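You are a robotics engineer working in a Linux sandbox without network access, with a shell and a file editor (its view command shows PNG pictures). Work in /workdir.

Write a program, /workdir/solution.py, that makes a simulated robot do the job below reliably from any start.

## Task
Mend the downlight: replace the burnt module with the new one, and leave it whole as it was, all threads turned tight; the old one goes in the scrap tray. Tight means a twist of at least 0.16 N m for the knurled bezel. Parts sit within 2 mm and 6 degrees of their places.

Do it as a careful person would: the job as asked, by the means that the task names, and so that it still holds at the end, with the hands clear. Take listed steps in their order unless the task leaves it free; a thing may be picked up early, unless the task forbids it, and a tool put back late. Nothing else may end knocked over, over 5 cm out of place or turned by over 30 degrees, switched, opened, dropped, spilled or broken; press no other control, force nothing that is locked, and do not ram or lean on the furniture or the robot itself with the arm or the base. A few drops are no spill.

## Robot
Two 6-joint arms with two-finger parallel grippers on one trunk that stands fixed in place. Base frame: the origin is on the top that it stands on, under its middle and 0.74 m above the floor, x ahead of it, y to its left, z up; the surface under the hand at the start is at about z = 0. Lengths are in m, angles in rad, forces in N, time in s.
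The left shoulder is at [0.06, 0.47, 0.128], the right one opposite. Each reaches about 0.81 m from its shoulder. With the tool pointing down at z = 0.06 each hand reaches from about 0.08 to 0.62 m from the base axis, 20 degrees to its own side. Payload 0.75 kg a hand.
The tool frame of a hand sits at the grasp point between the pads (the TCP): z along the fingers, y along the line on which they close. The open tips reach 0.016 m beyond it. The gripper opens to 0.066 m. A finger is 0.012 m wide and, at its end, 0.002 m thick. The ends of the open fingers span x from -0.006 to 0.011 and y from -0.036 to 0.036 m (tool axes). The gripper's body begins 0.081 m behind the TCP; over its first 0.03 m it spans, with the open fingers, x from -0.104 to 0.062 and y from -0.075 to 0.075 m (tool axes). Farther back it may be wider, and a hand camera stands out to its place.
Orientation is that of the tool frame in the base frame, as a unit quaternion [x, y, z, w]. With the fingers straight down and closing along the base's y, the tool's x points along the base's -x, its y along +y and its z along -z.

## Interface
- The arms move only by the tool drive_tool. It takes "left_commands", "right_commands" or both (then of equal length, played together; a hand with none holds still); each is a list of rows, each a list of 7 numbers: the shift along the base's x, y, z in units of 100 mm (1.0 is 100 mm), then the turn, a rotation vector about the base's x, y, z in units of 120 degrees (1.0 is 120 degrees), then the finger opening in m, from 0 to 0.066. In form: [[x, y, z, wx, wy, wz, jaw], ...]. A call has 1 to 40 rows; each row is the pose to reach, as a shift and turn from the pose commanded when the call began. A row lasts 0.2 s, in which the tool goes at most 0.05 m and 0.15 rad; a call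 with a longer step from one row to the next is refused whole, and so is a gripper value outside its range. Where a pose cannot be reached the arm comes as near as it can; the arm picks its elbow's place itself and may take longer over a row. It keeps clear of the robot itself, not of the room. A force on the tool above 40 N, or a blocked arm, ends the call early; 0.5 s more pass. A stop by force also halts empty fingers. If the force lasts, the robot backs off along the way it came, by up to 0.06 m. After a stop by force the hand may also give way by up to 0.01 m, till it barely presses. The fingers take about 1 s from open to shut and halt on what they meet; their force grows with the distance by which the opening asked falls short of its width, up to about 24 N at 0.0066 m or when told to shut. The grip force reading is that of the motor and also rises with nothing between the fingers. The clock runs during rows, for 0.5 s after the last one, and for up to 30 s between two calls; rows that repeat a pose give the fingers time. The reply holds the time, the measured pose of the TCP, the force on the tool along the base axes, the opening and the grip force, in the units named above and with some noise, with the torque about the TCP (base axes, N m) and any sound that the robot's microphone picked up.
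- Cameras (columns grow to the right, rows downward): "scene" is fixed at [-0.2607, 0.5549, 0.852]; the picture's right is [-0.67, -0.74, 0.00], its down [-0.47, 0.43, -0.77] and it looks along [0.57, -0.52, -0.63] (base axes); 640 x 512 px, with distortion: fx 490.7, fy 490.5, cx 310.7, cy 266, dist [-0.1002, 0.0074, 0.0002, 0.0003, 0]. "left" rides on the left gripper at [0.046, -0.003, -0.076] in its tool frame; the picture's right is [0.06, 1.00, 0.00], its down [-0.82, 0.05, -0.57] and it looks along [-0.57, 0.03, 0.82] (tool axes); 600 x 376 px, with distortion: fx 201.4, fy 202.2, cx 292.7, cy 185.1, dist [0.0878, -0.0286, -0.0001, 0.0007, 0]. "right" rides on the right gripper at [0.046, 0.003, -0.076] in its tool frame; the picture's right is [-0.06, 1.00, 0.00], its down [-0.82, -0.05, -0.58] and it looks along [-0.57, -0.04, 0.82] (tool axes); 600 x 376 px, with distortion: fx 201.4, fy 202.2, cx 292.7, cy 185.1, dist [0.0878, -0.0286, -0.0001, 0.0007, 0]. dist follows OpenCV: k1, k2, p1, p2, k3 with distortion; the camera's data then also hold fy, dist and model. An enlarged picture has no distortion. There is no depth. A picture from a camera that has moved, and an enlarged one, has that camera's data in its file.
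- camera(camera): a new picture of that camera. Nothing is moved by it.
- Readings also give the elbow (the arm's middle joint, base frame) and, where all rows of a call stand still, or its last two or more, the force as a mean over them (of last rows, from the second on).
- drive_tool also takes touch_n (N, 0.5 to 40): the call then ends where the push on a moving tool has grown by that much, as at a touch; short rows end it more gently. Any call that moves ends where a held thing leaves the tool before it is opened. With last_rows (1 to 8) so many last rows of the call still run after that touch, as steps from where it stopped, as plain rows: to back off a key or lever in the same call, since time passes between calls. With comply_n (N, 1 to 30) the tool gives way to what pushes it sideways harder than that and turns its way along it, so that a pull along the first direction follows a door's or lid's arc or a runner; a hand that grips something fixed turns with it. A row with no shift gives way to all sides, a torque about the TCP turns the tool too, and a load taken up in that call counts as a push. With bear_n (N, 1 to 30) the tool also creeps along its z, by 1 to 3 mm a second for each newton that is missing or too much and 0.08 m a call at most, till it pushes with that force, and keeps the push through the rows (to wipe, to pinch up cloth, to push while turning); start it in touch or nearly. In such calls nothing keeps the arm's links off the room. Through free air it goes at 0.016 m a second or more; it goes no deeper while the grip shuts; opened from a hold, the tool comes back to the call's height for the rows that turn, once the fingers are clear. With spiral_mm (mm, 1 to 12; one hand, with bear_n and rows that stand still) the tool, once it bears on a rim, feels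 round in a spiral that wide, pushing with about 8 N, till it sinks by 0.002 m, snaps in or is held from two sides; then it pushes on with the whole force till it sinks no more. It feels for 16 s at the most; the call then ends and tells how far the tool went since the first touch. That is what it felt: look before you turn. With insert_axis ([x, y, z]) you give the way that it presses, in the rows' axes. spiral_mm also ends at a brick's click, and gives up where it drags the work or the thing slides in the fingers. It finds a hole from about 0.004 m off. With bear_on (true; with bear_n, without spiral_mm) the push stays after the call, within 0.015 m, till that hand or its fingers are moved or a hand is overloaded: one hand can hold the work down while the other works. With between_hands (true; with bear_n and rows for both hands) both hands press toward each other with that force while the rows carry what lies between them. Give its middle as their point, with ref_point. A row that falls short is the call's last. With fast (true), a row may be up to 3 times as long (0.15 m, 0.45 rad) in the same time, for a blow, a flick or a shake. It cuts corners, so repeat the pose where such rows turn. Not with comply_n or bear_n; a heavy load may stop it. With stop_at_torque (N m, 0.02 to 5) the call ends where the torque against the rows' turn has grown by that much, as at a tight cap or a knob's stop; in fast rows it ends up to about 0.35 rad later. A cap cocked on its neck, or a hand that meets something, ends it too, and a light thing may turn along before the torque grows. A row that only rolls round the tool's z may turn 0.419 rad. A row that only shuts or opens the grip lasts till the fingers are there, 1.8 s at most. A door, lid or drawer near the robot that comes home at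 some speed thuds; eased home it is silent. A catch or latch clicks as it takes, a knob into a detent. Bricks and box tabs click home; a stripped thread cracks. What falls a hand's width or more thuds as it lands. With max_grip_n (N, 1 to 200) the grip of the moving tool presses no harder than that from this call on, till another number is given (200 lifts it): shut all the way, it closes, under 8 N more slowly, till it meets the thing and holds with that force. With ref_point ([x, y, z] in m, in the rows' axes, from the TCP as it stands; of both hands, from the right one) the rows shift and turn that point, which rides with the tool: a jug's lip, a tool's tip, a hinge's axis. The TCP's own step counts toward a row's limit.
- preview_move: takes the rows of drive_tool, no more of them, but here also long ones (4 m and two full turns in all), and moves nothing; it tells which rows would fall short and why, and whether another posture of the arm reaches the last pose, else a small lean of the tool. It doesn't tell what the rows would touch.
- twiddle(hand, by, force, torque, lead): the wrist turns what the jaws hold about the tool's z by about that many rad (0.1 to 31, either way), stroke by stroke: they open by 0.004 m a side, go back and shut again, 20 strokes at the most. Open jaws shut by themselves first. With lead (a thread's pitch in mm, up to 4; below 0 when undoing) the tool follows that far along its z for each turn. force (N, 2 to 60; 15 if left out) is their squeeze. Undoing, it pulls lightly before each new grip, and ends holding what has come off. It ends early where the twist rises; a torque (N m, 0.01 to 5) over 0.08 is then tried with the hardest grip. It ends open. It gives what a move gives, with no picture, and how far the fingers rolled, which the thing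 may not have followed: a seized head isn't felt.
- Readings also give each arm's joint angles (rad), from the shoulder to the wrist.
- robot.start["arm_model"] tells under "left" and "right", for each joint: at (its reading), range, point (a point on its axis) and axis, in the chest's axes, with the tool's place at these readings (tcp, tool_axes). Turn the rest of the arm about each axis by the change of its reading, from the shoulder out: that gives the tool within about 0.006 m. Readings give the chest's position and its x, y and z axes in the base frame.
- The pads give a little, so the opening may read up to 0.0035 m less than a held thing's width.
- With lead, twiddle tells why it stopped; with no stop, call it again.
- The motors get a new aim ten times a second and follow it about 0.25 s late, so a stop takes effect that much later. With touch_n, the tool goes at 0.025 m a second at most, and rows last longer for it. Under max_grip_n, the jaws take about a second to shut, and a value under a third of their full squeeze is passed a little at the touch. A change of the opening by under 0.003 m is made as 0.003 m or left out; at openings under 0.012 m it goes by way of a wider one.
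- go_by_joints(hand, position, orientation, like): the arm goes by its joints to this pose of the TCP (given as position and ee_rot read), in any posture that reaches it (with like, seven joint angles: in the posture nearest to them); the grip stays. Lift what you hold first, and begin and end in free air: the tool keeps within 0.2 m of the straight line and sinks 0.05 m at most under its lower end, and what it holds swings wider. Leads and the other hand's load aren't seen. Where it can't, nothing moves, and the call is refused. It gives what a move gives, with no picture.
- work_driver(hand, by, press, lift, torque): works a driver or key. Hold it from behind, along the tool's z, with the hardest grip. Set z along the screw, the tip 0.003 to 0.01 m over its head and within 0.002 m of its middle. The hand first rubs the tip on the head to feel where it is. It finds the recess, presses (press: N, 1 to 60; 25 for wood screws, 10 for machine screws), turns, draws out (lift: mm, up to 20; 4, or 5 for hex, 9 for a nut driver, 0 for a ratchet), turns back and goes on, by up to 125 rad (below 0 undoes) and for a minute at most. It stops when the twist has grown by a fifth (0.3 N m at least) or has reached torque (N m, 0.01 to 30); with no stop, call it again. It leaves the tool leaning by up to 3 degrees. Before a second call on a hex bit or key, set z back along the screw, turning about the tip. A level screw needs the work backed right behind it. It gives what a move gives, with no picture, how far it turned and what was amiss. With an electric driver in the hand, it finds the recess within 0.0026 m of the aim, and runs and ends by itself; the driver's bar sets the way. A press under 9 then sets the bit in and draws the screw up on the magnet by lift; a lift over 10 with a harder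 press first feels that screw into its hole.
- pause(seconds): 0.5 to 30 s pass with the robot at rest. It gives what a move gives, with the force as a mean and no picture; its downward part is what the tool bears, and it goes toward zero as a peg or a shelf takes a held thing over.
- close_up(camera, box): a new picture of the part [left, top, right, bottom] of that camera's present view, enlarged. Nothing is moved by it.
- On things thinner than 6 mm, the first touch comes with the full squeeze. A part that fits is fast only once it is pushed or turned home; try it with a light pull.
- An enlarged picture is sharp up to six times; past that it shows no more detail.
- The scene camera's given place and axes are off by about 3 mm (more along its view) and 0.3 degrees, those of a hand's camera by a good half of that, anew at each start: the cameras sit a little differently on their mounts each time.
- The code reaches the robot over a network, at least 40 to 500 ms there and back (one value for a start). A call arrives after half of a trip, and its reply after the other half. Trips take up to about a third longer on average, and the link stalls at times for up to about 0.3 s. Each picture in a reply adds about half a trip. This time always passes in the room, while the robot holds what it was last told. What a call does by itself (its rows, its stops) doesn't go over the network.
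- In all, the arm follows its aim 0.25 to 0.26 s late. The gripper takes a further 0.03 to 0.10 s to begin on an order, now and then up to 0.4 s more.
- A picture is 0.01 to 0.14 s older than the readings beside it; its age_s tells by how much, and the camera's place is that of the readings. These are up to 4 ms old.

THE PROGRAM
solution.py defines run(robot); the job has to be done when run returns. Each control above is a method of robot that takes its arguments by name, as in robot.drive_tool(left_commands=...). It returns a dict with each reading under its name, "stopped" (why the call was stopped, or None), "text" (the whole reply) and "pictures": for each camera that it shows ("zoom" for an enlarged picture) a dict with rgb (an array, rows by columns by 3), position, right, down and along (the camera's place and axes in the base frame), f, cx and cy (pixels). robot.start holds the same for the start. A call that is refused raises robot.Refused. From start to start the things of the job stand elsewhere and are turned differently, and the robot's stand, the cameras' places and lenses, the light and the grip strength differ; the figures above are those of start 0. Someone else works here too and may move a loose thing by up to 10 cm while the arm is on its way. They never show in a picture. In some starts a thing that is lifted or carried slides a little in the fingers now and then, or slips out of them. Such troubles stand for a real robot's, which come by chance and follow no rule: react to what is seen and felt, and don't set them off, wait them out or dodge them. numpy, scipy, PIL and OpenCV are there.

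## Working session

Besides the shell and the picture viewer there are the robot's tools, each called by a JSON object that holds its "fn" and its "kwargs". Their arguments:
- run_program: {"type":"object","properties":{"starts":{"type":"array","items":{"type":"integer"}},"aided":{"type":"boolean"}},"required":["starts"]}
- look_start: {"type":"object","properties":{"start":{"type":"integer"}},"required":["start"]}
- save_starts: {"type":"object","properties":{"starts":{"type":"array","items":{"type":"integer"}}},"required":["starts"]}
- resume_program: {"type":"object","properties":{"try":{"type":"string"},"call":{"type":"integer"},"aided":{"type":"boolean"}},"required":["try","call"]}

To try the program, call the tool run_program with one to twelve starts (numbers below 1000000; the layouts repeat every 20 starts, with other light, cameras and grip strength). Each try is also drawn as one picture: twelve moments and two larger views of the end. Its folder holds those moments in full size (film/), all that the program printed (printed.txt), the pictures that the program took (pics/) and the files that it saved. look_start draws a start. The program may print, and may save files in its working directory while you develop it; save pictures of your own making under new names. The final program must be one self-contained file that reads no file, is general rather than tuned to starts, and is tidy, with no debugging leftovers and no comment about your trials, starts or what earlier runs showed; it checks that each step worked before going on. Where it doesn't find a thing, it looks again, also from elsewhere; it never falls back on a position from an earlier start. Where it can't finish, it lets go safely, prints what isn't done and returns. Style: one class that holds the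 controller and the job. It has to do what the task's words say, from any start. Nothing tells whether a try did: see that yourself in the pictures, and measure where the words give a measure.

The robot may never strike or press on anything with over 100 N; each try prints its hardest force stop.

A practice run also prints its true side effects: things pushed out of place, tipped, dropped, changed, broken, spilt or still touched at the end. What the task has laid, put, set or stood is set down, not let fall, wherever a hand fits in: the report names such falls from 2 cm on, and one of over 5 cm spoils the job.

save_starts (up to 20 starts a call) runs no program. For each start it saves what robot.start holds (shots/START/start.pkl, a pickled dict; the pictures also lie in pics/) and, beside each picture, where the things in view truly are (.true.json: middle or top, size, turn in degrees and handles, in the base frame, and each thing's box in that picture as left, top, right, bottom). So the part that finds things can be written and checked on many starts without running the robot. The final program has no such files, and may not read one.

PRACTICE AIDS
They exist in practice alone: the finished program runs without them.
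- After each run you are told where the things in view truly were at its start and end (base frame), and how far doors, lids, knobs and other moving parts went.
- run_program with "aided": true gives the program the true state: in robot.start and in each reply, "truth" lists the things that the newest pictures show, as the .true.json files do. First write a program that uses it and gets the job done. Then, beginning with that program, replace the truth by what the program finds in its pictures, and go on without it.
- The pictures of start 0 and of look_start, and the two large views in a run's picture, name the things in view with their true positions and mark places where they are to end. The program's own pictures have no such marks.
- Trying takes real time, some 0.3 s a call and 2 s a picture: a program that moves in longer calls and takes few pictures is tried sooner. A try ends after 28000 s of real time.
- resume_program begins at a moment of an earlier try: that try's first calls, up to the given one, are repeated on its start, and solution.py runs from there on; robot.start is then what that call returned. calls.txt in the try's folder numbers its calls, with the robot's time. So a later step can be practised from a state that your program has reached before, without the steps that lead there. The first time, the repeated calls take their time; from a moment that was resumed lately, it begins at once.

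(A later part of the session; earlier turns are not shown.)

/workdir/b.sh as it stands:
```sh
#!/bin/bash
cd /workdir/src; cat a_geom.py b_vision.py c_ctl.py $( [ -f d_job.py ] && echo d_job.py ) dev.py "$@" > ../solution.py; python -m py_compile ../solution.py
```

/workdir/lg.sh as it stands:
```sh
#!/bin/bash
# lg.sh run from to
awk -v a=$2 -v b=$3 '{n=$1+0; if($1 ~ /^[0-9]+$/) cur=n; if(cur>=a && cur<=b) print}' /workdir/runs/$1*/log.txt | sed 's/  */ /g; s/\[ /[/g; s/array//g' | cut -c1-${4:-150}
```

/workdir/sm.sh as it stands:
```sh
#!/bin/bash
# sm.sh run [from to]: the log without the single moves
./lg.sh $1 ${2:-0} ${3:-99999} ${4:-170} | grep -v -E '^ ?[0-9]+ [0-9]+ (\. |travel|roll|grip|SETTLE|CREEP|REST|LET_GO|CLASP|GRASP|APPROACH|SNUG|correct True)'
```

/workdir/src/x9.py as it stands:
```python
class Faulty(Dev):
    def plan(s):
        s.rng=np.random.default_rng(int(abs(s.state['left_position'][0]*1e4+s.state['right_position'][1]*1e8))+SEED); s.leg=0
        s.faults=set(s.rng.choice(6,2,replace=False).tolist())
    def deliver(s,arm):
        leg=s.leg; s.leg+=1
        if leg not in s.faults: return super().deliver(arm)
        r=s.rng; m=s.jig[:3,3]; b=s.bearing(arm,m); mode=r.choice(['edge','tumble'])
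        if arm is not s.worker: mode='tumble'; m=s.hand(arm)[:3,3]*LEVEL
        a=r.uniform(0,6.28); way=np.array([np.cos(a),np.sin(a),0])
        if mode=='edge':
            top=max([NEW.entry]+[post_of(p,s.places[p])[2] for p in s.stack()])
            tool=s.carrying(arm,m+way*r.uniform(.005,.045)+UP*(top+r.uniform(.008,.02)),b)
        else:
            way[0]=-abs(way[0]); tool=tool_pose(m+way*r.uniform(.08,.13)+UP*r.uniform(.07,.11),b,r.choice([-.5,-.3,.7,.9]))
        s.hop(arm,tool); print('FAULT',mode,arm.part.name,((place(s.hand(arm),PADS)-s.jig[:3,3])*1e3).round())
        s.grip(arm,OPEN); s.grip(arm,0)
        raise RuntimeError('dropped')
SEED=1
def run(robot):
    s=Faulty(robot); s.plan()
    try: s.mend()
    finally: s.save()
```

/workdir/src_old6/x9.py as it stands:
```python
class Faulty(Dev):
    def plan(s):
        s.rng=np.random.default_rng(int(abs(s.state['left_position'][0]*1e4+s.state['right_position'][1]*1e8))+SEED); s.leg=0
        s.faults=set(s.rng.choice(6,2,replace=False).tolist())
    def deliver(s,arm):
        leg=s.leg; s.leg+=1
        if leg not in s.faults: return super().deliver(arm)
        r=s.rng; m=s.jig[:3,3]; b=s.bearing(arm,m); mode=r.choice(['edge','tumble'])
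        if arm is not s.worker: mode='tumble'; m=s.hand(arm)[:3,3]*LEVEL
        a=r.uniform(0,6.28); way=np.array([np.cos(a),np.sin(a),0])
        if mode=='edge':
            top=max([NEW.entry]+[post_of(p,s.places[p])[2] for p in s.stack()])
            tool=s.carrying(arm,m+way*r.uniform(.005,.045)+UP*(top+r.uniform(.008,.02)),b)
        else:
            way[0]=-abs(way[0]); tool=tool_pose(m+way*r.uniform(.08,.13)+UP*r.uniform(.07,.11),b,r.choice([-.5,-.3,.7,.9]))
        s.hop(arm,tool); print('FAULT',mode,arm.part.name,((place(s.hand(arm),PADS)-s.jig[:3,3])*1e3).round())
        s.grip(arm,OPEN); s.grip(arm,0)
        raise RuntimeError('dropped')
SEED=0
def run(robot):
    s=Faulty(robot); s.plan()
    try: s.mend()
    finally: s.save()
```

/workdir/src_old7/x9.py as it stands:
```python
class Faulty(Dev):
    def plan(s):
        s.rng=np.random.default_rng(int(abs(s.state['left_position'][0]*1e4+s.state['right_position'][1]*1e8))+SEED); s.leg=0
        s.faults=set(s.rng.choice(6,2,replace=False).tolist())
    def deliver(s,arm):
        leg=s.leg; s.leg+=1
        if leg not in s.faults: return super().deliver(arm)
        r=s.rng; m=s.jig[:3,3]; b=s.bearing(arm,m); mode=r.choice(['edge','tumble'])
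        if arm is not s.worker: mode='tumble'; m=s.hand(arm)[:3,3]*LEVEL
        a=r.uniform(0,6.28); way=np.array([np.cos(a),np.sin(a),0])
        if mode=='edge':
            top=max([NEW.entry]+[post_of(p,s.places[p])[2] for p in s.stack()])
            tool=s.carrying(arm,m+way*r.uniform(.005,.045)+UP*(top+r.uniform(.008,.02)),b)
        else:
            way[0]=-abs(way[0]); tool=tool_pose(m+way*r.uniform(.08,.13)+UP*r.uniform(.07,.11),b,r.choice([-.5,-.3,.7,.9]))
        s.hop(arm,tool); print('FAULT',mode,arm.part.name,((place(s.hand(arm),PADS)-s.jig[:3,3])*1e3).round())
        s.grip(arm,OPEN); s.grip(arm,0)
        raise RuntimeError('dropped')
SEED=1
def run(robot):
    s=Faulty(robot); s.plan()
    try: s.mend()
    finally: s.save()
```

View /workdir/runs/035_start69/film.png

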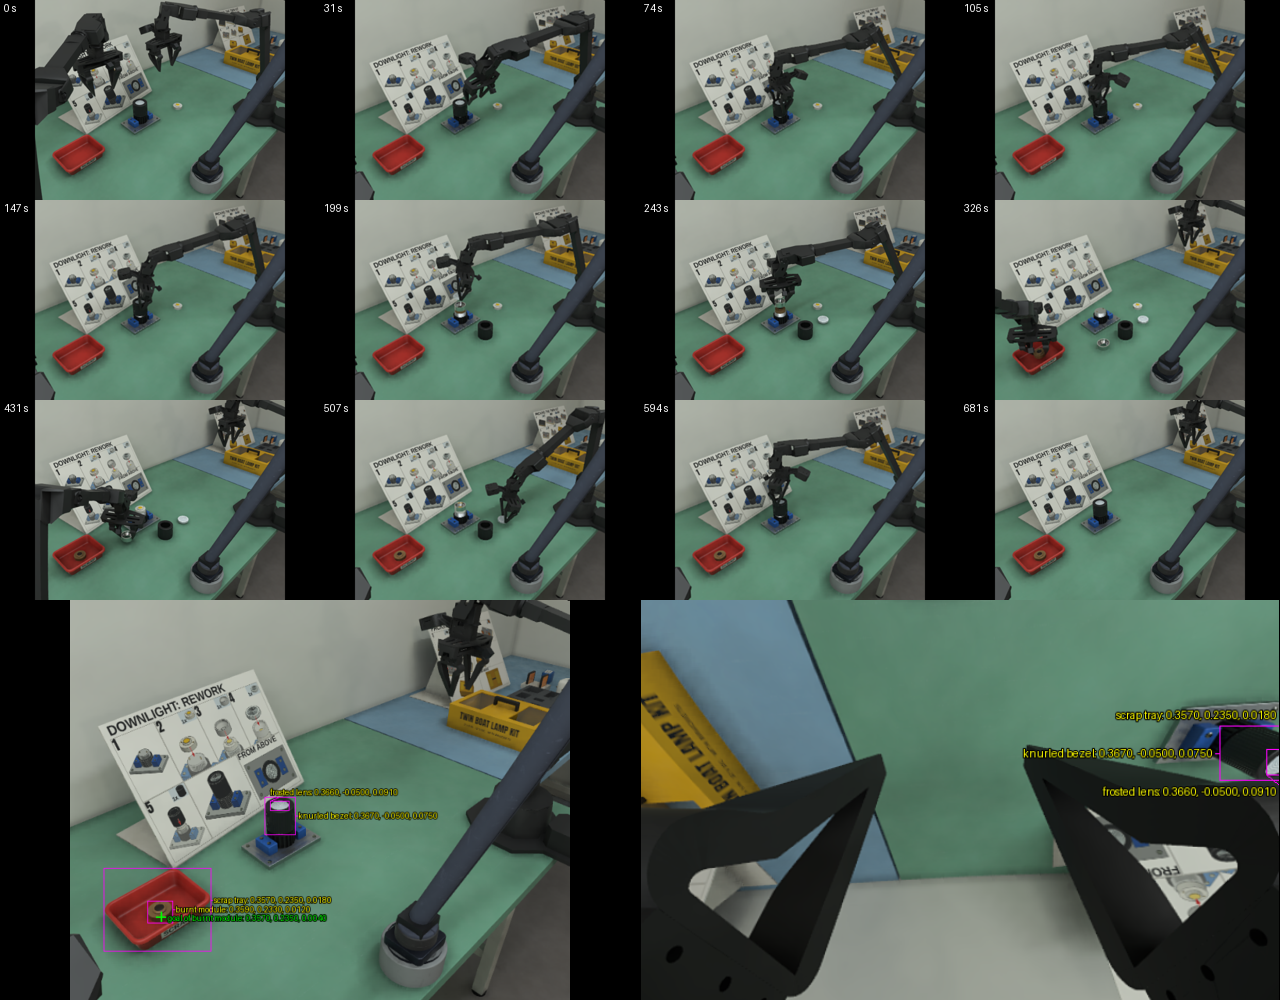

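```bash
cd /workdir; ./sm.sh 035_start69 110 460 | cut -c1-160 | grep -v "REVIEW\|FIND" | head -80; cat show.py
```

```text
113 176 sight right [250.47 -71.35 26.74] ['beze'] share 0.98 score 159 bezel at [249.82 -71.38 0.58] tilt 0.5 yaw -180.0
113 176 ==== step {'burn': [376, -56, 68, 0], 'refl': [376, -56, 80, 0], 'lens': [376, -56, 91, 0], 'new ': [337, -242, 8, 0], 'beze': [250, -71, 26, 0]}
113 176 TAKE lens
115 179 sight right [376. -56. 84.] ['burn', 'refl', 'lens', 'refl'] share 0.92 score 208 reflector with its lens at [-0.39 -0.51 70.98] tilt 0.8 yaw -0.0
128 193 inspect None
Trouble: the reflector with its lens is not in the hand as it should be.
128 193 ==== recover {'burn': [376, -56, 68, 0], 'new ': [337, -242, 8, 0], 'beze': [250, -71, 26, 0]}
129 196 UNLOAD right
155 223 sight right [376. -56. 0.] ['burn', 'refl', 'lens', 'refl'] share 0.91 score 167 reflector at [0.96 -0.33 70.8 ] tilt 0.2 yaw -0.0
155 223 ==== step {'burn': [376, -56, 68, 0], 'new ': [337, -242, 8, 0], 'beze': [250, -71, 26, 0], 'refl': [377, -56, 80, 0]}
155 223 scan scene lens
157 223 sight scene [258.1 -188.1 0. ] ['lens'] share 0.98 score 207 lens at [251.46 -181.08 7.91] tilt 0.1 yaw -0.0
157 223 ==== step {'burn': [376, -56, 68, 0], 'new ': [337, -242, 8, 0], 'beze': [250, -71, 26, 0], 'refl': [377, -56, 80, 0], 'lens': [251, -181, 7, 0]}
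157 223 TAKE reflector
159 230 sight right [376.96 -56.33 79.87] ['burn', 'refl'] share 0.90 score 157 reflector at [0.62 -0.09 70.84] tilt 0.4 yaw 0.0
170 242 inspect reflector at [0.6 0.97 88.95] tilt 0.5 yaw -0.0 d [-0.86 -0.65 -0.09] 0.3
170 242 ==== step {'burn': [376, -56, 68, 0], 'new ': [337, -242, 8, 0], 'beze': [250, -71, 26, 0], 'lens': [251, -181, 7, 0]}
171 242 SET_DOWN right [260. 30. 0.]
174 248 inspect reflector at [261.7 28.28 13.23] tilt 0.3 yaw 90.7 d [-0.41 -0.47 -0.45] 0.4
185 259 sight right [260.48 30.4 9.68] ['refl'] share 0.89 score 160 reflector at [259.95 29.81 0.62] tilt 0.3 yaw 0.0
185 259 ==== step {'burn': [376, -56, 68, 0], 'new ': [337, -242, 8, 0], 'beze': [250, -71, 26, 0], 'lens': [251, -181, 7, 0], 'refl': [260, 30, 9, 0]}
185 259 TAKE burnt module
188 263 sight right [376. -56. 67.5] ['burn'] share 0.93 score 160 burnt module at [0.12 -0.19 59.79] tilt 0.1 yaw -0.0
199 275 inspect burnt module at [-0.22 0.15 78.03] tilt 0.9 yaw -0.1 d [-0.33 0.05 -1.49] 0.7
199 275 ==== step {'new ': [337, -242, 8, 0], 'beze': [250, -71, 26, 0], 'lens': [251, -181, 7, 0], 'refl': [260, 30, 9, 0]}
200 275 SET_DOWN right [170. -10. 0.]
204 281 inspect burnt module at [169.48 -10.01 14.42] tilt 0.4 yaw 23.8 d [-1.43 -0.03 -0.7 ] 0.1
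216 293 sight right [169.95 -7.98 8.43] ['burn'] share 0.86 score 141 burnt module at [169.16 -8.27 1.44] tilt 0.2 yaw 180.0
216 293 ==== step {'new ': [337, -242, 8, 0], 'beze': [250, -71, 26, 0], 'lens': [251, -181, 7, 0], 'refl': [260, 30, 9, 0], 'burn': [169, -8, 8, 0]}
216 293 TAKE burnt module
220 304 sight left [169.17 -8.13 7.5 ] ['burn'] share 0.86 score 142 burnt module at [160.36 -6.77 -0.5 ] tilt 1.3 yaw 0.0
229 314 inspect burnt module at [155.49 -4.86 11.54] tilt 0.2 yaw 0.9 d [-1.33 0.34 -0.17] 0.2
229 314 ==== step {'new ': [337, -242, 8, 0], 'beze': [250, -71, 26, 0], 'lens': [251, -181, 7, 0], 'refl': [260, 30, 9, 0]}
229 314 SCRAP left
232 319 inspect burnt module at [363.29 237.12 62.81] tilt 0.8 yaw 42.5 d [0.49 -0.53 0.51] 0.2
233 319 locate scrap tray [352. 232.] 0
233 319 SET_DOWN left [352. 232. 4.]
235 326 inspect burnt module at [351.67 230.69 18.2 ] tilt 0.2 yaw 40.8 d [0.47 -0.3 -0.36] 0.0
247 339 sight left [354.92 230.69 11.36] ['burn'] share 0.80 score 126 burnt module at [355.2 229.95 3.92] tilt 0.2 yaw 0.0
247 339 ==== step {'new ': [337, -242, 8, 0], 'beze': [250, -71, 26, 0], 'lens': [251, -181, 7, 0], 'refl': [260, 30, 9, 0], 'burn': [355, 230, 11, 0]}
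247 339 TAKE new module
251 348 sight right [337.19 -242.14 7.59] ['new '] share 0.90 score 169 new module at [347.73 -250.55 -0.83] tilt 0.3 yaw -25.8
262 360 inspect new module at [347.19 -250.11 11.87] tilt 0.3 yaw -26.0 d [1.4 0.52 -0.26] 0.4
262 360 ==== step {'beze': [250, -71, 26, 0], 'lens': [251, -181, 7, 0], 'refl': [260, 30, 9, 0], 'burn': [355, 230, 11, 0]}
262 360 SEAT right
265 366 inspect new module at [-3.16 -0.42 83.14] tilt 0.4 yaw -89.4 d [-0.2 0.02 0.45] 0.1
286 387 sight right [376. -56. 0.] ['new '] share 0.82 score 143 new module at [-0.47 -0.32 59.86] tilt 0.2 yaw -89.8
286 387 ==== step {'beze': [250, -71, 26, 0], 'lens': [251, -181, 7, 0], 'refl': [260, 30, 9, 0], 'burn': [355, 230, 11, 0], 'new ': [376, -56, 67, 0]}
286 387 TAKE reflector
288 390 sight right [259.96 29.83 9. ] ['refl'] share 0.88 score 152 reflector at [260.03 29.61 0.5 ] tilt 0.3 yaw -180.0
Trouble: the fingers missed the reflector.
294 397 ==== recover {'beze': [250, -71, 26, 0], 'lens': [251, -181, 7, 0], 'burn': [355, 230, 11, 0], 'new ': [376, -56, 67, 0]}
305 410 sight right [376. -56. 0.] ['new ', 'refl'] share 0.81 score 140 new module at [-0.39 -0.64 59.98] tilt 0.2 yaw -89.8
305 410 ==== step {'beze': [250, -71, 26, 0], 'lens': [251, -181, 7, 0], 'burn': [355, 230, 11, 0], 'new ': [376, -57, 68, 0]}
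305 410 scan scene reflector
307 410 sight scene [335.71 47.86 0. ] ['refl'] share 0.96 score 150 reflector at [318.09 61. 6.32] tilt 0.3 yaw -0.0
307 410 ==== step {'beze': [250, -71, 26, 0], 'lens': [251, -181, 7, 0], 'burn': [355, 230, 11, 0], 'new ': [376, -57, 68, 0], 'refl': [318, 61, 9, 0]}
307 410 TAKE reflector
310 419 sight left [318.09 61. 9.11] ['refl'] share 0.89 score 142 reflector at [318.65 55.5 -0.64] tilt 1.3 yaw 0.0
321 431 inspect reflector at [312.26 55.38 11.58] tilt 0.3 yaw 0.6 d [-0.59 -0.94 0.51] 0.3
321 431 ==== step {'beze': [250, -71, 26, 0], 'lens': [251, -181, 7, 0], 'burn': [355, 230, 11, 0], 'new ': [376, -57, 68, 0]}
322 431 SET_DOWN left [270. 40. 0.]
326 435 inspect reflector at [270.26 40.7 15.09] tilt 0.2 yaw -4.5 d [0.76 -0.52 -0.95] 0.2
340 449 sight left [270. 39.03 8.65] ['refl'] share 0.91 score 172 reflector at [270.87 38.09 0.2 ] tilt 0.1 yaw 0.0
340 449 ==== step {'beze': [250, -71, 26, 0], 'lens': [251, -181, 7, 0], 'burn': [355, 230, 11, 0], 'new ': [376, -57, 68, 0], 'refl': [271, 38, 9, 0]}
340 449 TAKE reflector
344 460 sight right [270.86 37.53 9. ] ['refl'] share 0.94 score 142 reflector at [284.11 34.86 0.5 ] tilt 0.3 yaw 0.0
355 472 inspect reflector at [283.48 35.53 13.29] tilt 0.1 yaw -0.0 d [-1.01 1.36 1.52] 0.1
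355 472 ==== step {'beze': [250, -71, 26, 0], 'lens': [251, -181, 7, 0], 'burn': [355, 230, 11, 0], 'new ': [376, -57, 68, 0]}
355 472 SEAT right
358 475 inspect reflector at [4.23 -2.04 95.06] tilt 0.7 yaw -13.7 d [-0.18 -0.65 0.23] 0.3
380 497 sight right [376. -56. 0.] ['new ', 'refl'] share 0.87 score 168 reflector at [-0.33 -0.34 70.52] tilt 0.3 yaw 0.0
380 497 ==== step {'beze': [250, -71, 26, 0], 'lens': [251, -181, 7, 0], 'burn': [355, 230, 11, 0], 'new ': [376, -57, 68, 0], 'refl': [376, -56, 80, 0]}
380 497 TAKE lens
382 500 sight right [251.46 -181.08 6.53] ['lens'] share 0.96 score 187 lens at [261.45 -189.24 0.1 ] tilt 0.5 yaw 180.0
391 510 inspect lens at [261.96 -189.37 12.25] tilt 0.0 yaw 180.0 d [0.73 0.14 0.16] 0.3
391 510 ==== step {'beze': [250, -71, 26, 0], 'burn': [355, 230, 11, 0], 'new ': [376, -57, 68, 0], 'refl': [376, -56, 80, 0]}
391 510 SEAT right
394 514 inspect lens at [-1.8 -1.16 102.93] tilt 0.6 yaw 178.4 d [-0.45 0.18 0.17] 0.1
412 532 sight right [376. -56. 0.] ['new ', 'refl', 'lens', 'refl'] share 0.91 score 202 reflector with its lens at [-0.97 -0.38 70.62] tilt 0.1 yaw 180.0
from lib import *
run=sys.argv[1]; ns=[int(x) for x in sys.argv[4:]]
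V=[v for v in load(run) if v['n'] in ns]; ims=[]
for v in V:
    im=Image.open(v['file']).convert('RGB'); ImageDraw.Draw(im).text((3,3),f"{v['n']} {v['tag']}",fill=(255,0,255)); ims.append(im)
montage(ims,'mine/show.png',int(sys.argv[2]),float(sys.argv[3]))
```

```bash
cd /workdir; python show.py 035_start69 2 1.1 188 251 265 286; ls mine | head -100 | tr '\n' ' '
```

```text
__pycache__ a.png b_bez.png b_len.png b_new.png b_ref.png calib.pkl f0.png f1.png f2.png f3.png f4.png f5.png f6.png f7.png final.py m.png m2.png o1.txt o2.txt o27.txt s1.png s2.png s23.png s25.png s3.png s30.png s40.png sc0.png sc1.png sc2.png sc3.png sc4.png show.png tray.png tray2.png 
```

View /workdir/mine/show.png

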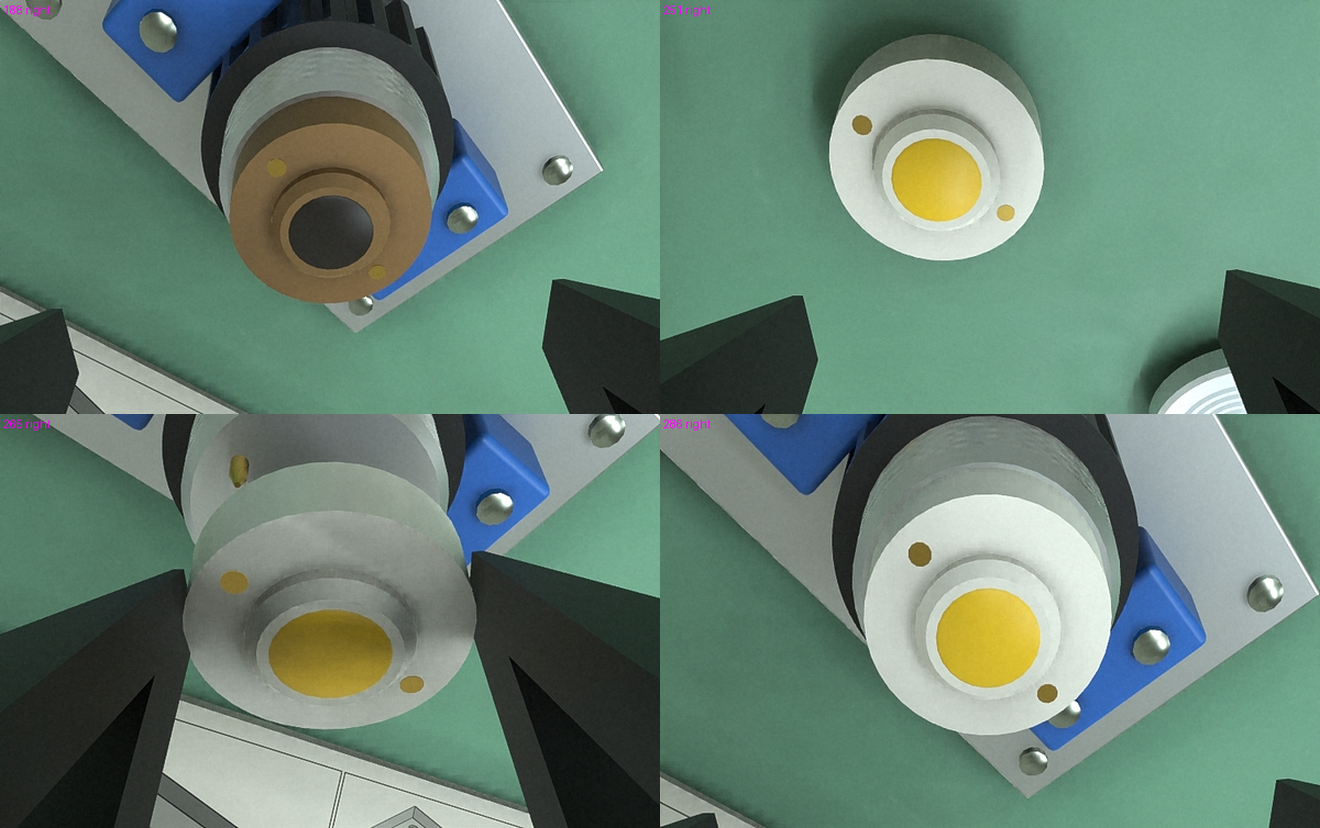

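```bash
cd /workdir; ./b.sh x9.py
```

```text
(no output)
```

{"fn": "run_program", "kwargs": {"starts": [42,40,33,35,32,73,74,75,76,77,78,79]}}

```text
start 42: the program ran to its end; ended at 698 s after 491 calls; force stops 0; side effects: none; picture: runs/036_start42/film.png
truly, at the start (base frame, m): new module middle [0.09, -0.259, 0.008], turned 104.0 degrees; frosted lens middle [0.267, -0.1, 0.091], turned -90.0 degrees; knurled bezel middle [0.267, -0.1, 0.074], turned -90.0 degrees; scrap tray top [0.257, 0.185, 0.004], turned -87.0 degrees; scrap tray middle [0.257, 0.185, 0.018], turned -87.0 degrees; leaflet middle [0.481, -0.191, 0.133], turned -99.0 degrees
truly, at the end (base frame, m): new module middle [0.267, -0.1, 0.067], turned 90.0 degrees; round reflector middle [0.267, -0.101, 0.08], turned 86.0 degrees; frosted lens middle [0.267, -0.101, 0.09], turned -90.0 degrees; knurled bezel middle [0.267, -0.1, 0.075], turned 117.0 degrees; burnt module middle [0.254, 0.182, 0.012], turned 118.0 degrees; scrap tray top [0.257, 0.185, 0.004], turned -87.0 degrees; scrap tray middle [0.257, 0.185, 0.018], turned -87.0 degrees; leaflet middle [0.481, -0.191, 0.133], turned -99.0 degrees; screw holder middle [0.167, 0.76, 0.008], turned -90.0 degrees
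FAULT edge reflector with its lens [ 8. -6. 97.]
Trouble: dropped.
FAULT tumble burnt module [-147.   96.  108.]
Trouble: dropped.
Trouble: the fingers missed the reflector.
The bezel is down and holds a twist of over 0.24 N m.
The downlight is mended.

start 40: the program ran to its end; ended at 1288 s after 786 calls; force stops 0; side effects: none; picture: runs/036_start40/film.png
truly, at the start (base frame, m): new module middle [0.236, -0.304, 0.008], turned 68.0 degrees; frosted lens middle [0.367, -0.15, 0.091], turned -90.0 degrees; knurled bezel middle [0.367, -0.15, 0.074], turned -90.0 degrees; scrap tray top [0.357, 0.135, 0.004], turned -87.0 degrees; leaflet middle [0.551, -0.249, 0.133], turned -87.0 degrees; screw holder middle [0.267, 0.71, 0.008], turned -90.0 degrees; scrap tray middle [0.357, 0.135, 0.018], turned -87.0 degrees
truly, at the end (base frame, m): new module middle [0.367, -0.15, 0.068], turned 91.0 degrees; round reflector middle [0.363, -0.193, 0.054], turned -15.0 degrees; frosted lens middle [0.341, -0.364, 0.022], turned 180.0 degrees; knurled bezel middle [0.238, -0.16, 0.026], turned 128.0 degrees; burnt module middle [0.357, 0.136, 0.012], turned -7.0 degrees; scrap tray top [0.357, 0.135, 0.004], turned -87.0 degrees; screw holder middle [0.267, 0.71, 0.008], turned -90.0 degrees; leaflet middle [0.551, -0.25, 0.133], turned -87.0 degrees; scrap tray middle [0.357, 0.135, 0.018], turned -87.0 degrees
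FAULT tumble reflector with its lens [-110.   37.   85.]
Trouble: dropped.
FAULT tumble reflector [-55.  69.  91.]
Trouble: dropped.
Trouble: the fingers meet something on their way to the lens.
Not done: the reflector is not fitted; the lens is not fitted; the bezel is not fitted; the bezel is not tightened on the mended lamp.

start 33: the program ran to its end; ended at 1134 s after 861 calls; force stops 0; side effects: none; picture: runs/036_start33/film.png
truly, at the start (base frame, m): new module middle [0.404, -0.097, 0.008], turned -46.0 degrees; frosted lens middle [0.367, 0.0, 0.091], turned -90.0 degrees; knurled bezel middle [0.367, 0.0, 0.074], turned -90.0 degrees; scrap tray top [0.357, 0.285, 0.004], turned -87.0 degrees; scrap tray middle [0.357, 0.285, 0.018], turned -87.0 degrees; leaflet middle [0.594, 0.043, 0.133], turned -99.0 degrees
truly, at the end (base frame, m): new module middle [0.367, 0.0, 0.068], turned -90.0 degrees; round reflector middle [0.367, -0.001, 0.08], turned 19.0 degrees; frosted lens middle [0.367, -0.001, 0.091], turned -89.0 degrees; knurled bezel middle [0.367, 0.0, 0.075], turned 97.0 degrees; burnt module middle [0.367, 0.313, 0.012], turned -67.0 degrees; scrap tray top [0.357, 0.285, 0.004], turned -87.0 degrees; scrap tray middle [0.357, 0.285, 0.018], turned -87.0 degrees
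FAULT tumble reflector with its lens [-23. -82.  89.]
Trouble: dropped.
FAULT tumble reflector [ -66. -118.   64.]
Trouble: dropped.
Trouble: the right arm does not get where it is sent.
Trouble: the reflector is not in the hand as it should be.
The bezel is down and holds a twist of over 0.27 N m.
The downlight is mended.

start 35: the program ran to its end; ended at 2141 s after 1556 calls; force stops 0; side effects: wr cup on the floor; picture: runs/036_start35/film.png
truly, at the start (base frame, m): new module middle [0.2, -0.187, 0.008], turned 24.0 degrees; frosted lens middle [0.317, 0.0, 0.091], turned -90.0 degrees; knurled bezel middle [0.317, 0.0, 0.074], turned -90.0 degrees; scrap tray top [0.307, 0.285, 0.004], turned -87.0 degrees; scrap tray middle [0.307, 0.285, 0.018], turned -87.0 degrees; leaflet middle [0.56, -0.106, 0.133], turned -85.0 degrees
truly, at the end (base frame, m): new module middle [0.317, 0.0, 0.068], turned 90.0 degrees; round reflector middle [-0.54, 0.276, -0.717], turned 95.0 degrees; frosted lens middle [0.188, -0.008, 0.007], turned -65.0 degrees; knurled bezel middle [0.211, 0.094, 0.026], turned 104.0 degrees; burnt module middle [0.303, 0.287, 0.012], turned -59.0 degrees; scrap tray top [0.307, 0.285, 0.004], turned -87.0 degrees; scrap tray middle [0.307, 0.285, 0.018], turned -87.0 degrees
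FAULT edge reflector with its lens [-20. -25. 105.]
Trouble: dropped.
FAULT tumble burnt module [-117.   28.  104.]
Trouble: dropped.
Trouble: the reflector is nowhere to be seen.
Trouble: the reflector is nowhere to be seen.
Trouble: the reflector is nowhere to be seen.
Trouble: the left arm does not get where it is sent.
Trouble: the left arm does not get where it is sent.
Trouble: the left arm does not get where it is sent.
Trouble: the left arm does not get where it is sent.
Trouble: the left arm does not get where it is sent.
Trouble: the left arm does not get where it is sent.
Not done: the reflector is not fitted; the lens is not fitted; the bezel is not fitted; the bezel is not tightened on the mended lamp.

start 32: the program ran to its end; ended at 740 s after 541 calls; force stops 0; side effects: none; picture: runs/036_start32/film.png
truly, at the start (base frame, m): new module middle [0.142, -0.062, 0.008], turned -130.0 degrees; frosted lens middle [0.367, 0.0, 0.091], turned -90.0 degrees; knurled bezel middle [0.367, 0.0, 0.074], turned -90.0 degrees; scrap tray top [0.357, 0.285, 0.004], turned -87.0 degrees; scrap tray middle [0.357, 0.285, 0.018], turned -87.0 degrees; leaflet middle [0.618, 0.061, 0.133], turned -93.0 degrees
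truly, at the end (base frame, m): new module middle [0.491, -0.057, 0.021], turned 174.0 degrees; round reflector middle [0.513, -0.167, 0.009], turned 166.0 degrees; frosted lens middle [0.451, -0.123, 0.007], turned -156.0 degrees; knurled bezel middle [0.367, 0.0, 0.074], turned 158.0 degrees; burnt module middle [0.353, 0.286, 0.012], turned 42.0 degrees; scrap tray top [0.357, 0.285, 0.004], turned -87.0 degrees; scrap tray middle [0.357, 0.285, 0.018], turned -87.0 degrees
FAULT edge bezel [-15. -11. 148.]
Trouble: dropped.
FAULT tumble burnt module [-81.  88. 102.]
Trouble: the left arm does not get where it is sent.
Trouble: the left arm does not get where it is sent.
Trouble: the bezel is not in the hand as it should be.
Trouble: the left arm does not get where it is sent.
Trouble: the left arm does not get where it is sent.
Trouble: the left arm does not get where it is sent.
Trouble: the left arm does not get where it is sent.
Trouble: the left arm does not get where it is sent.
Trouble: the left arm does not get where it is sent.
The bezel is down and holds a twist of over 0.25 N m.
The downlight is mended.

start 73: the program ran to its end; ended at 1015 s after 741 calls; force stops 0; side effects: none; picture: runs/036_start73/film.png
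truly, at the start (base frame, m): new module middle [0.404, -0.097, 0.008], turned -46.0 degrees; frosted lens middle [0.367, 0.0, 0.091], turned -90.0 degrees; knurled bezel middle [0.367, 0.0, 0.074], turned -90.0 degrees; scrap tray top [0.357, 0.285, 0.004], turned -87.0 degrees; scrap tray middle [0.357, 0.285, 0.018], turned -87.0 degrees; leaflet middle [0.594, 0.043, 0.133], turned -99.0 degrees
truly, at the end (base frame, m): new module middle [0.367, 0.0, 0.068], turned 90.0 degrees; round reflector middle [0.368, -0.001, 0.08], turned 73.0 degrees; frosted lens middle [0.368, -0.001, 0.091], turned 71.0 degrees; knurled bezel middle [0.367, 0.0, 0.074], turned 114.0 degrees; burnt module middle [0.357, 0.285, 0.012], turned -65.0 degrees; scrap tray top [0.357, 0.285, 0.004], turned -87.0 degrees; scrap tray middle [0.357, 0.285, 0.018], turned -87.0 degrees
FAULT edge bezel [  5.  -8. 144.]
Trouble: dropped.
FAULT edge reflector with its lens [  6. -26.  94.]
Trouble: dropped.
Trouble: the bezel is not in the hand as it should be.
The bezel is down and holds a twist of over 0.26 N m.
The downlight is mended.

start 74: the program ran to its end; ended at 843 s after 591 calls; force stops 0; side effects: none; picture: runs/036_start74/film.png
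truly, at the start (base frame, m): new module middle [0.271, 0.043, 0.008], turned 126.0 degrees; frosted lens middle [0.367, 0.0, 0.091], turned -90.0 degrees; knurled bezel middle [0.367, 0.0, 0.074], turned -90.0 degrees; scrap tray top [0.357, 0.285, 0.004], turned -87.0 degrees; leaflet middle [0.602, -0.004, 0.133], turned -97.0 degrees; scrap tray middle [0.357, 0.285, 0.018], turned -87.0 degrees
truly, at the end (base frame, m): new module middle [0.367, 0.0, 0.068], turned -90.0 degrees; round reflector middle [0.367, 0.0, 0.08], turned -90.0 degrees; frosted lens middle [0.367, 0.0, 0.091], turned -89.0 degrees; knurled bezel middle [0.367, 0.0, 0.075], turned 120.0 degrees; burnt module middle [0.357, 0.284, 0.012], turned -65.0 degrees; scrap tray top [0.357, 0.285, 0.004], turned -87.0 degrees; scrap tray middle [0.357, 0.285, 0.018], turned -87.0 degrees
FAULT tumble bezel [-53. -67.  77.]
Trouble: dropped.
FAULT edge new module [-12.  15.  92.]
Trouble: dropped.
Trouble: the new module is not in the hand as it should be.
Trouble: stopped in row 2 (left hand): the held thing left the tool; the commanded pose is now the measured one.
Trouble: the left arm does not get where it is sent.
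The bezel is down and holds a twist of over 0.26 N m.
Trouble: the left arm does not get where it is sent.
The downlight is mended.

start 75: the program ran to its end; ended at 623 s after 520 calls; force stops 0; side effects: none; picture: runs/036_start75/film.png
truly, at the start (base frame, m): new module middle [0.2, -0.187, 0.008], turned 24.0 degrees; frosted lens middle [0.317, 0.0, 0.091], turned -90.0 degrees; knurled bezel middle [0.317, 0.0, 0.074], turned -90.0 degrees; scrap tray top [0.307, 0.285, 0.004], turned -87.0 degrees; scrap tray middle [0.307, 0.285, 0.018], turned -87.0 degrees; leaflet middle [0.56, -0.106, 0.133], turned -85.0 degrees
truly, at the end (base frame, m): round reflector middle [0.317, -0.001, 0.08], turned -89.0 degrees; frosted lens middle [0.317, -0.001, 0.091], turned -90.0 degrees; knurled bezel middle [0.317, 0.0, 0.075], turned -104.0 degrees; burnt module middle [0.305, 0.284, 0.012], turned -76.0 degrees; scrap tray top [0.307, 0.285, 0.004], turned -87.0 degrees; scrap tray middle [0.307, 0.285, 0.018], turned -87.0 degrees
FAULT edge bezel [ 24.  -7. 136.]
Trouble: dropped.
FAULT tumble burnt module [-20. 121.  98.]
Trouble: dropped.
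The bezel is down and holds a twist of over 0.25 N m.
The downlight is mended.

start 76: the program ran to its end; ended at 785 s after 592 calls; force stops 2, the hardest at 41 N; side effects: none; picture: runs/036_start76/film.png
truly, at the start (base frame, m): new module middle [0.449, 0.077, 0.008], turned -47.0 degrees; frosted lens middle [0.367, 0.0, 0.091], turned -90.0 degrees; knurled bezel middle [0.367, 0.0, 0.074], turned -90.0 degrees; scrap tray top [0.357, 0.285, 0.004], turned -87.0 degrees; scrap tray middle [0.357, 0.285, 0.018], turned -87.0 degrees; leaflet middle [0.608, -0.118, 0.133], turned -88.0 degrees
truly, at the end (base frame, m): round reflector middle [0.367, 0.0, 0.08], turned -127.0 degrees; frosted lens middle [0.368, -0.001, 0.091], turned -134.0 degrees; knurled bezel middle [0.367, 0.0, 0.075], turned -40.0 degrees; burnt module middle [0.356, 0.283, 0.012], turned -117.0 degrees; scrap tray top [0.357, 0.284, 0.004], turned -87.0 degrees; scrap tray middle [0.357, 0.284, 0.018], turned -87.0 degrees
FAULT tumble reflector with its lens [-15.  93. 100.]
Trouble: dropped.
Trouble: the left arm does not get where it is sent.
FAULT edge burnt module [  9. -22.  81.]
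Trouble: dropped.
Trouble: the left arm does not get where it is sent.
Trouble: stopped in row 3 (left hand): the force on the tool passed its limit at 40 N (the readings are from after the stop); the commanded pose is now the measured one.
Trouble: the left arm does not get where it is sent.
Trouble: the left arm does not get where it is sent.
Trouble: stopped in row 11 (left hand): the force on the tool passed its limit at 41 N (the readings are from after the stop); the commanded pose is now the measured one.
Trouble: the left arm does not get where it is sent.
Trouble: the left arm does not get where it is sent.
Trouble: the left arm does not get where it is sent.
The bezel is down and holds a twist of over 0.27 N m.
The downlight is mended.

start 77: the program ran to its end; ended at 909 s after 737 calls; force stops 0; side effects: none; picture: runs/036_start77/film.png
truly, at the start (base frame, m): new module middle [0.359, -0.132, 0.008], turned 4.0 degrees; frosted lens middle [0.367, 0.05, 0.091], turned -90.0 degrees; knurled bezel middle [0.367, 0.05, 0.074], turned -90.0 degrees; scrap tray top [0.357, 0.335, 0.004], turned -87.0 degrees; scrap tray middle [0.357, 0.335, 0.018], turned -87.0 degrees; leaflet middle [0.561, 0.05, 0.133], turned -93.0 degrees
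truly, at the end (base frame, m): new module middle [0.367, 0.05, 0.067], turned -90.0 degrees; round reflector middle [0.368, 0.05, 0.08], turned 9.0 degrees; frosted lens middle [0.368, 0.05, 0.09], turned 55.0 degrees; knurled bezel middle [0.367, 0.05, 0.075], turned 120.0 degrees; burnt module middle [0.356, 0.336, 0.012], turned -60.0 degrees; scrap tray top [0.357, 0.335, 0.004], turned -87.0 degrees; scrap tray middle [0.357, 0.335, 0.018], turned -87.0 degrees
FAULT edge reflector with its lens [  4. -37. 103.]
Trouble: dropped.
FAULT edge new module [-22. -21.  86.]
Trouble: dropped.
Trouble: the left arm does not get where it is sent.
Trouble: the fingers missed the lens.
Trouble: the lens is not in the hand as it should be.
The bezel is down and holds a twist of over 0.24 N m.
The downlight is mended.

start 78: the program ran to its end; ended at 555 s after 417 calls; force stops 0; side effects: none; picture: runs/036_start78/film.png
truly, at the start (base frame, m): new module middle [0.369, -0.221, 0.008], turned 58.0 degrees; frosted lens middle [0.367, -0.05, 0.091], turned -90.0 degrees; knurled bezel middle [0.367, -0.05, 0.074], turned -90.0 degrees; scrap tray top [0.357, 0.235, 0.004], turned -87.0 degrees; scrap tray middle [0.357, 0.235, 0.018], turned -87.0 degrees; leaflet middle [0.539, -0.083, 0.133], turned -86.0 degrees
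truly, at the end (base frame, m): round reflector middle [0.367, -0.05, 0.08], turned -72.0 degrees; frosted lens middle [0.366, -0.05, 0.09], turned -74.0 degrees; knurled bezel middle [0.367, -0.05, 0.075], turned 113.0 degrees; burnt module middle [0.36, 0.231, 0.012], turned -47.0 degrees; scrap tray top [0.357, 0.235, 0.004], turned -87.0 degrees; scrap tray middle [0.357, 0.235, 0.018], turned -87.0 degrees; screw holder middle [0.267, 0.81, 0.008], turned -90.0 degrees
FAULT tumble bezel [ -49. -102.  101.]
Trouble: dropped.
FAULT tumble reflector with its lens [-83. -13.  88.]
Trouble: dropped.
The bezel is down and holds a twist of over 0.27 N m.
The downlight is mended.

start 79: the program ran to its end; ended at 1352 s after 768 calls; force stops 0; side effects: none; picture: runs/036_start79/film.png
truly, at the start (base frame, m): new module middle [0.154, -0.211, 0.008], turned 3.0 degrees; frosted lens middle [0.367, -0.05, 0.091], turned -90.0 degrees; knurled bezel middle [0.367, -0.05, 0.074], turned -90.0 degrees; scrap tray top [0.357, 0.235, 0.004], turned -87.0 degrees; scrap tray middle [0.357, 0.235, 0.018], turned -87.0 degrees; leaflet middle [0.583, -0.107, 0.133], turned -86.0 degrees
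truly, at the end (base frame, m): new module middle [0.294, -0.063, 0.008], turned 124.0 degrees; round reflector middle [0.246, 0.022, 0.009], turned 10.0 degrees; frosted lens middle [0.246, 0.023, 0.02], turned 13.0 degrees; knurled bezel middle [0.264, -0.025, 0.026], turned 102.0 degrees; burnt module middle [0.301, -0.112, 0.008], turned -91.0 degrees; scrap tray top [0.357, 0.235, 0.004], turned -87.0 degrees; scrap tray middle [0.357, 0.235, 0.018], turned -87.0 degrees; screw holder middle [0.267, 0.81, 0.008], turned -90.0 degrees
Trouble: the bezel is not in the hand as it should be.
FAULT tumble burnt module [-75. -59.  92.]
Trouble: dropped.
FAULT tumble burnt module [-90. -26.  82.]
Trouble: dropped.
Trouble: the fingers meet something on their way to the burnt module.
Trouble: the burnt module is nowhere to be seen.
Trouble: the fingers meet something on their way to the burnt module.
Trouble: the fingers meet something on their way to the burnt module.
Trouble: the fingers meet something on their way to the burnt module.
Trouble: the fingers meet something on their way to the burnt module.
Trouble: the fingers meet something on their way to the burnt module.
Trouble: the fingers meet something on their way to the burnt module.
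Trouble: the burnt module is nowhere to be seen.
Trouble: the fingers meet something on their way to the burnt module.
Not done: the burnt module is not in the scrap tray; the new module is not fitted; the reflector is not fitted; the lens is not fitted; the bezel is not fitted; the bezel is not tightened on the mended lamp.
```

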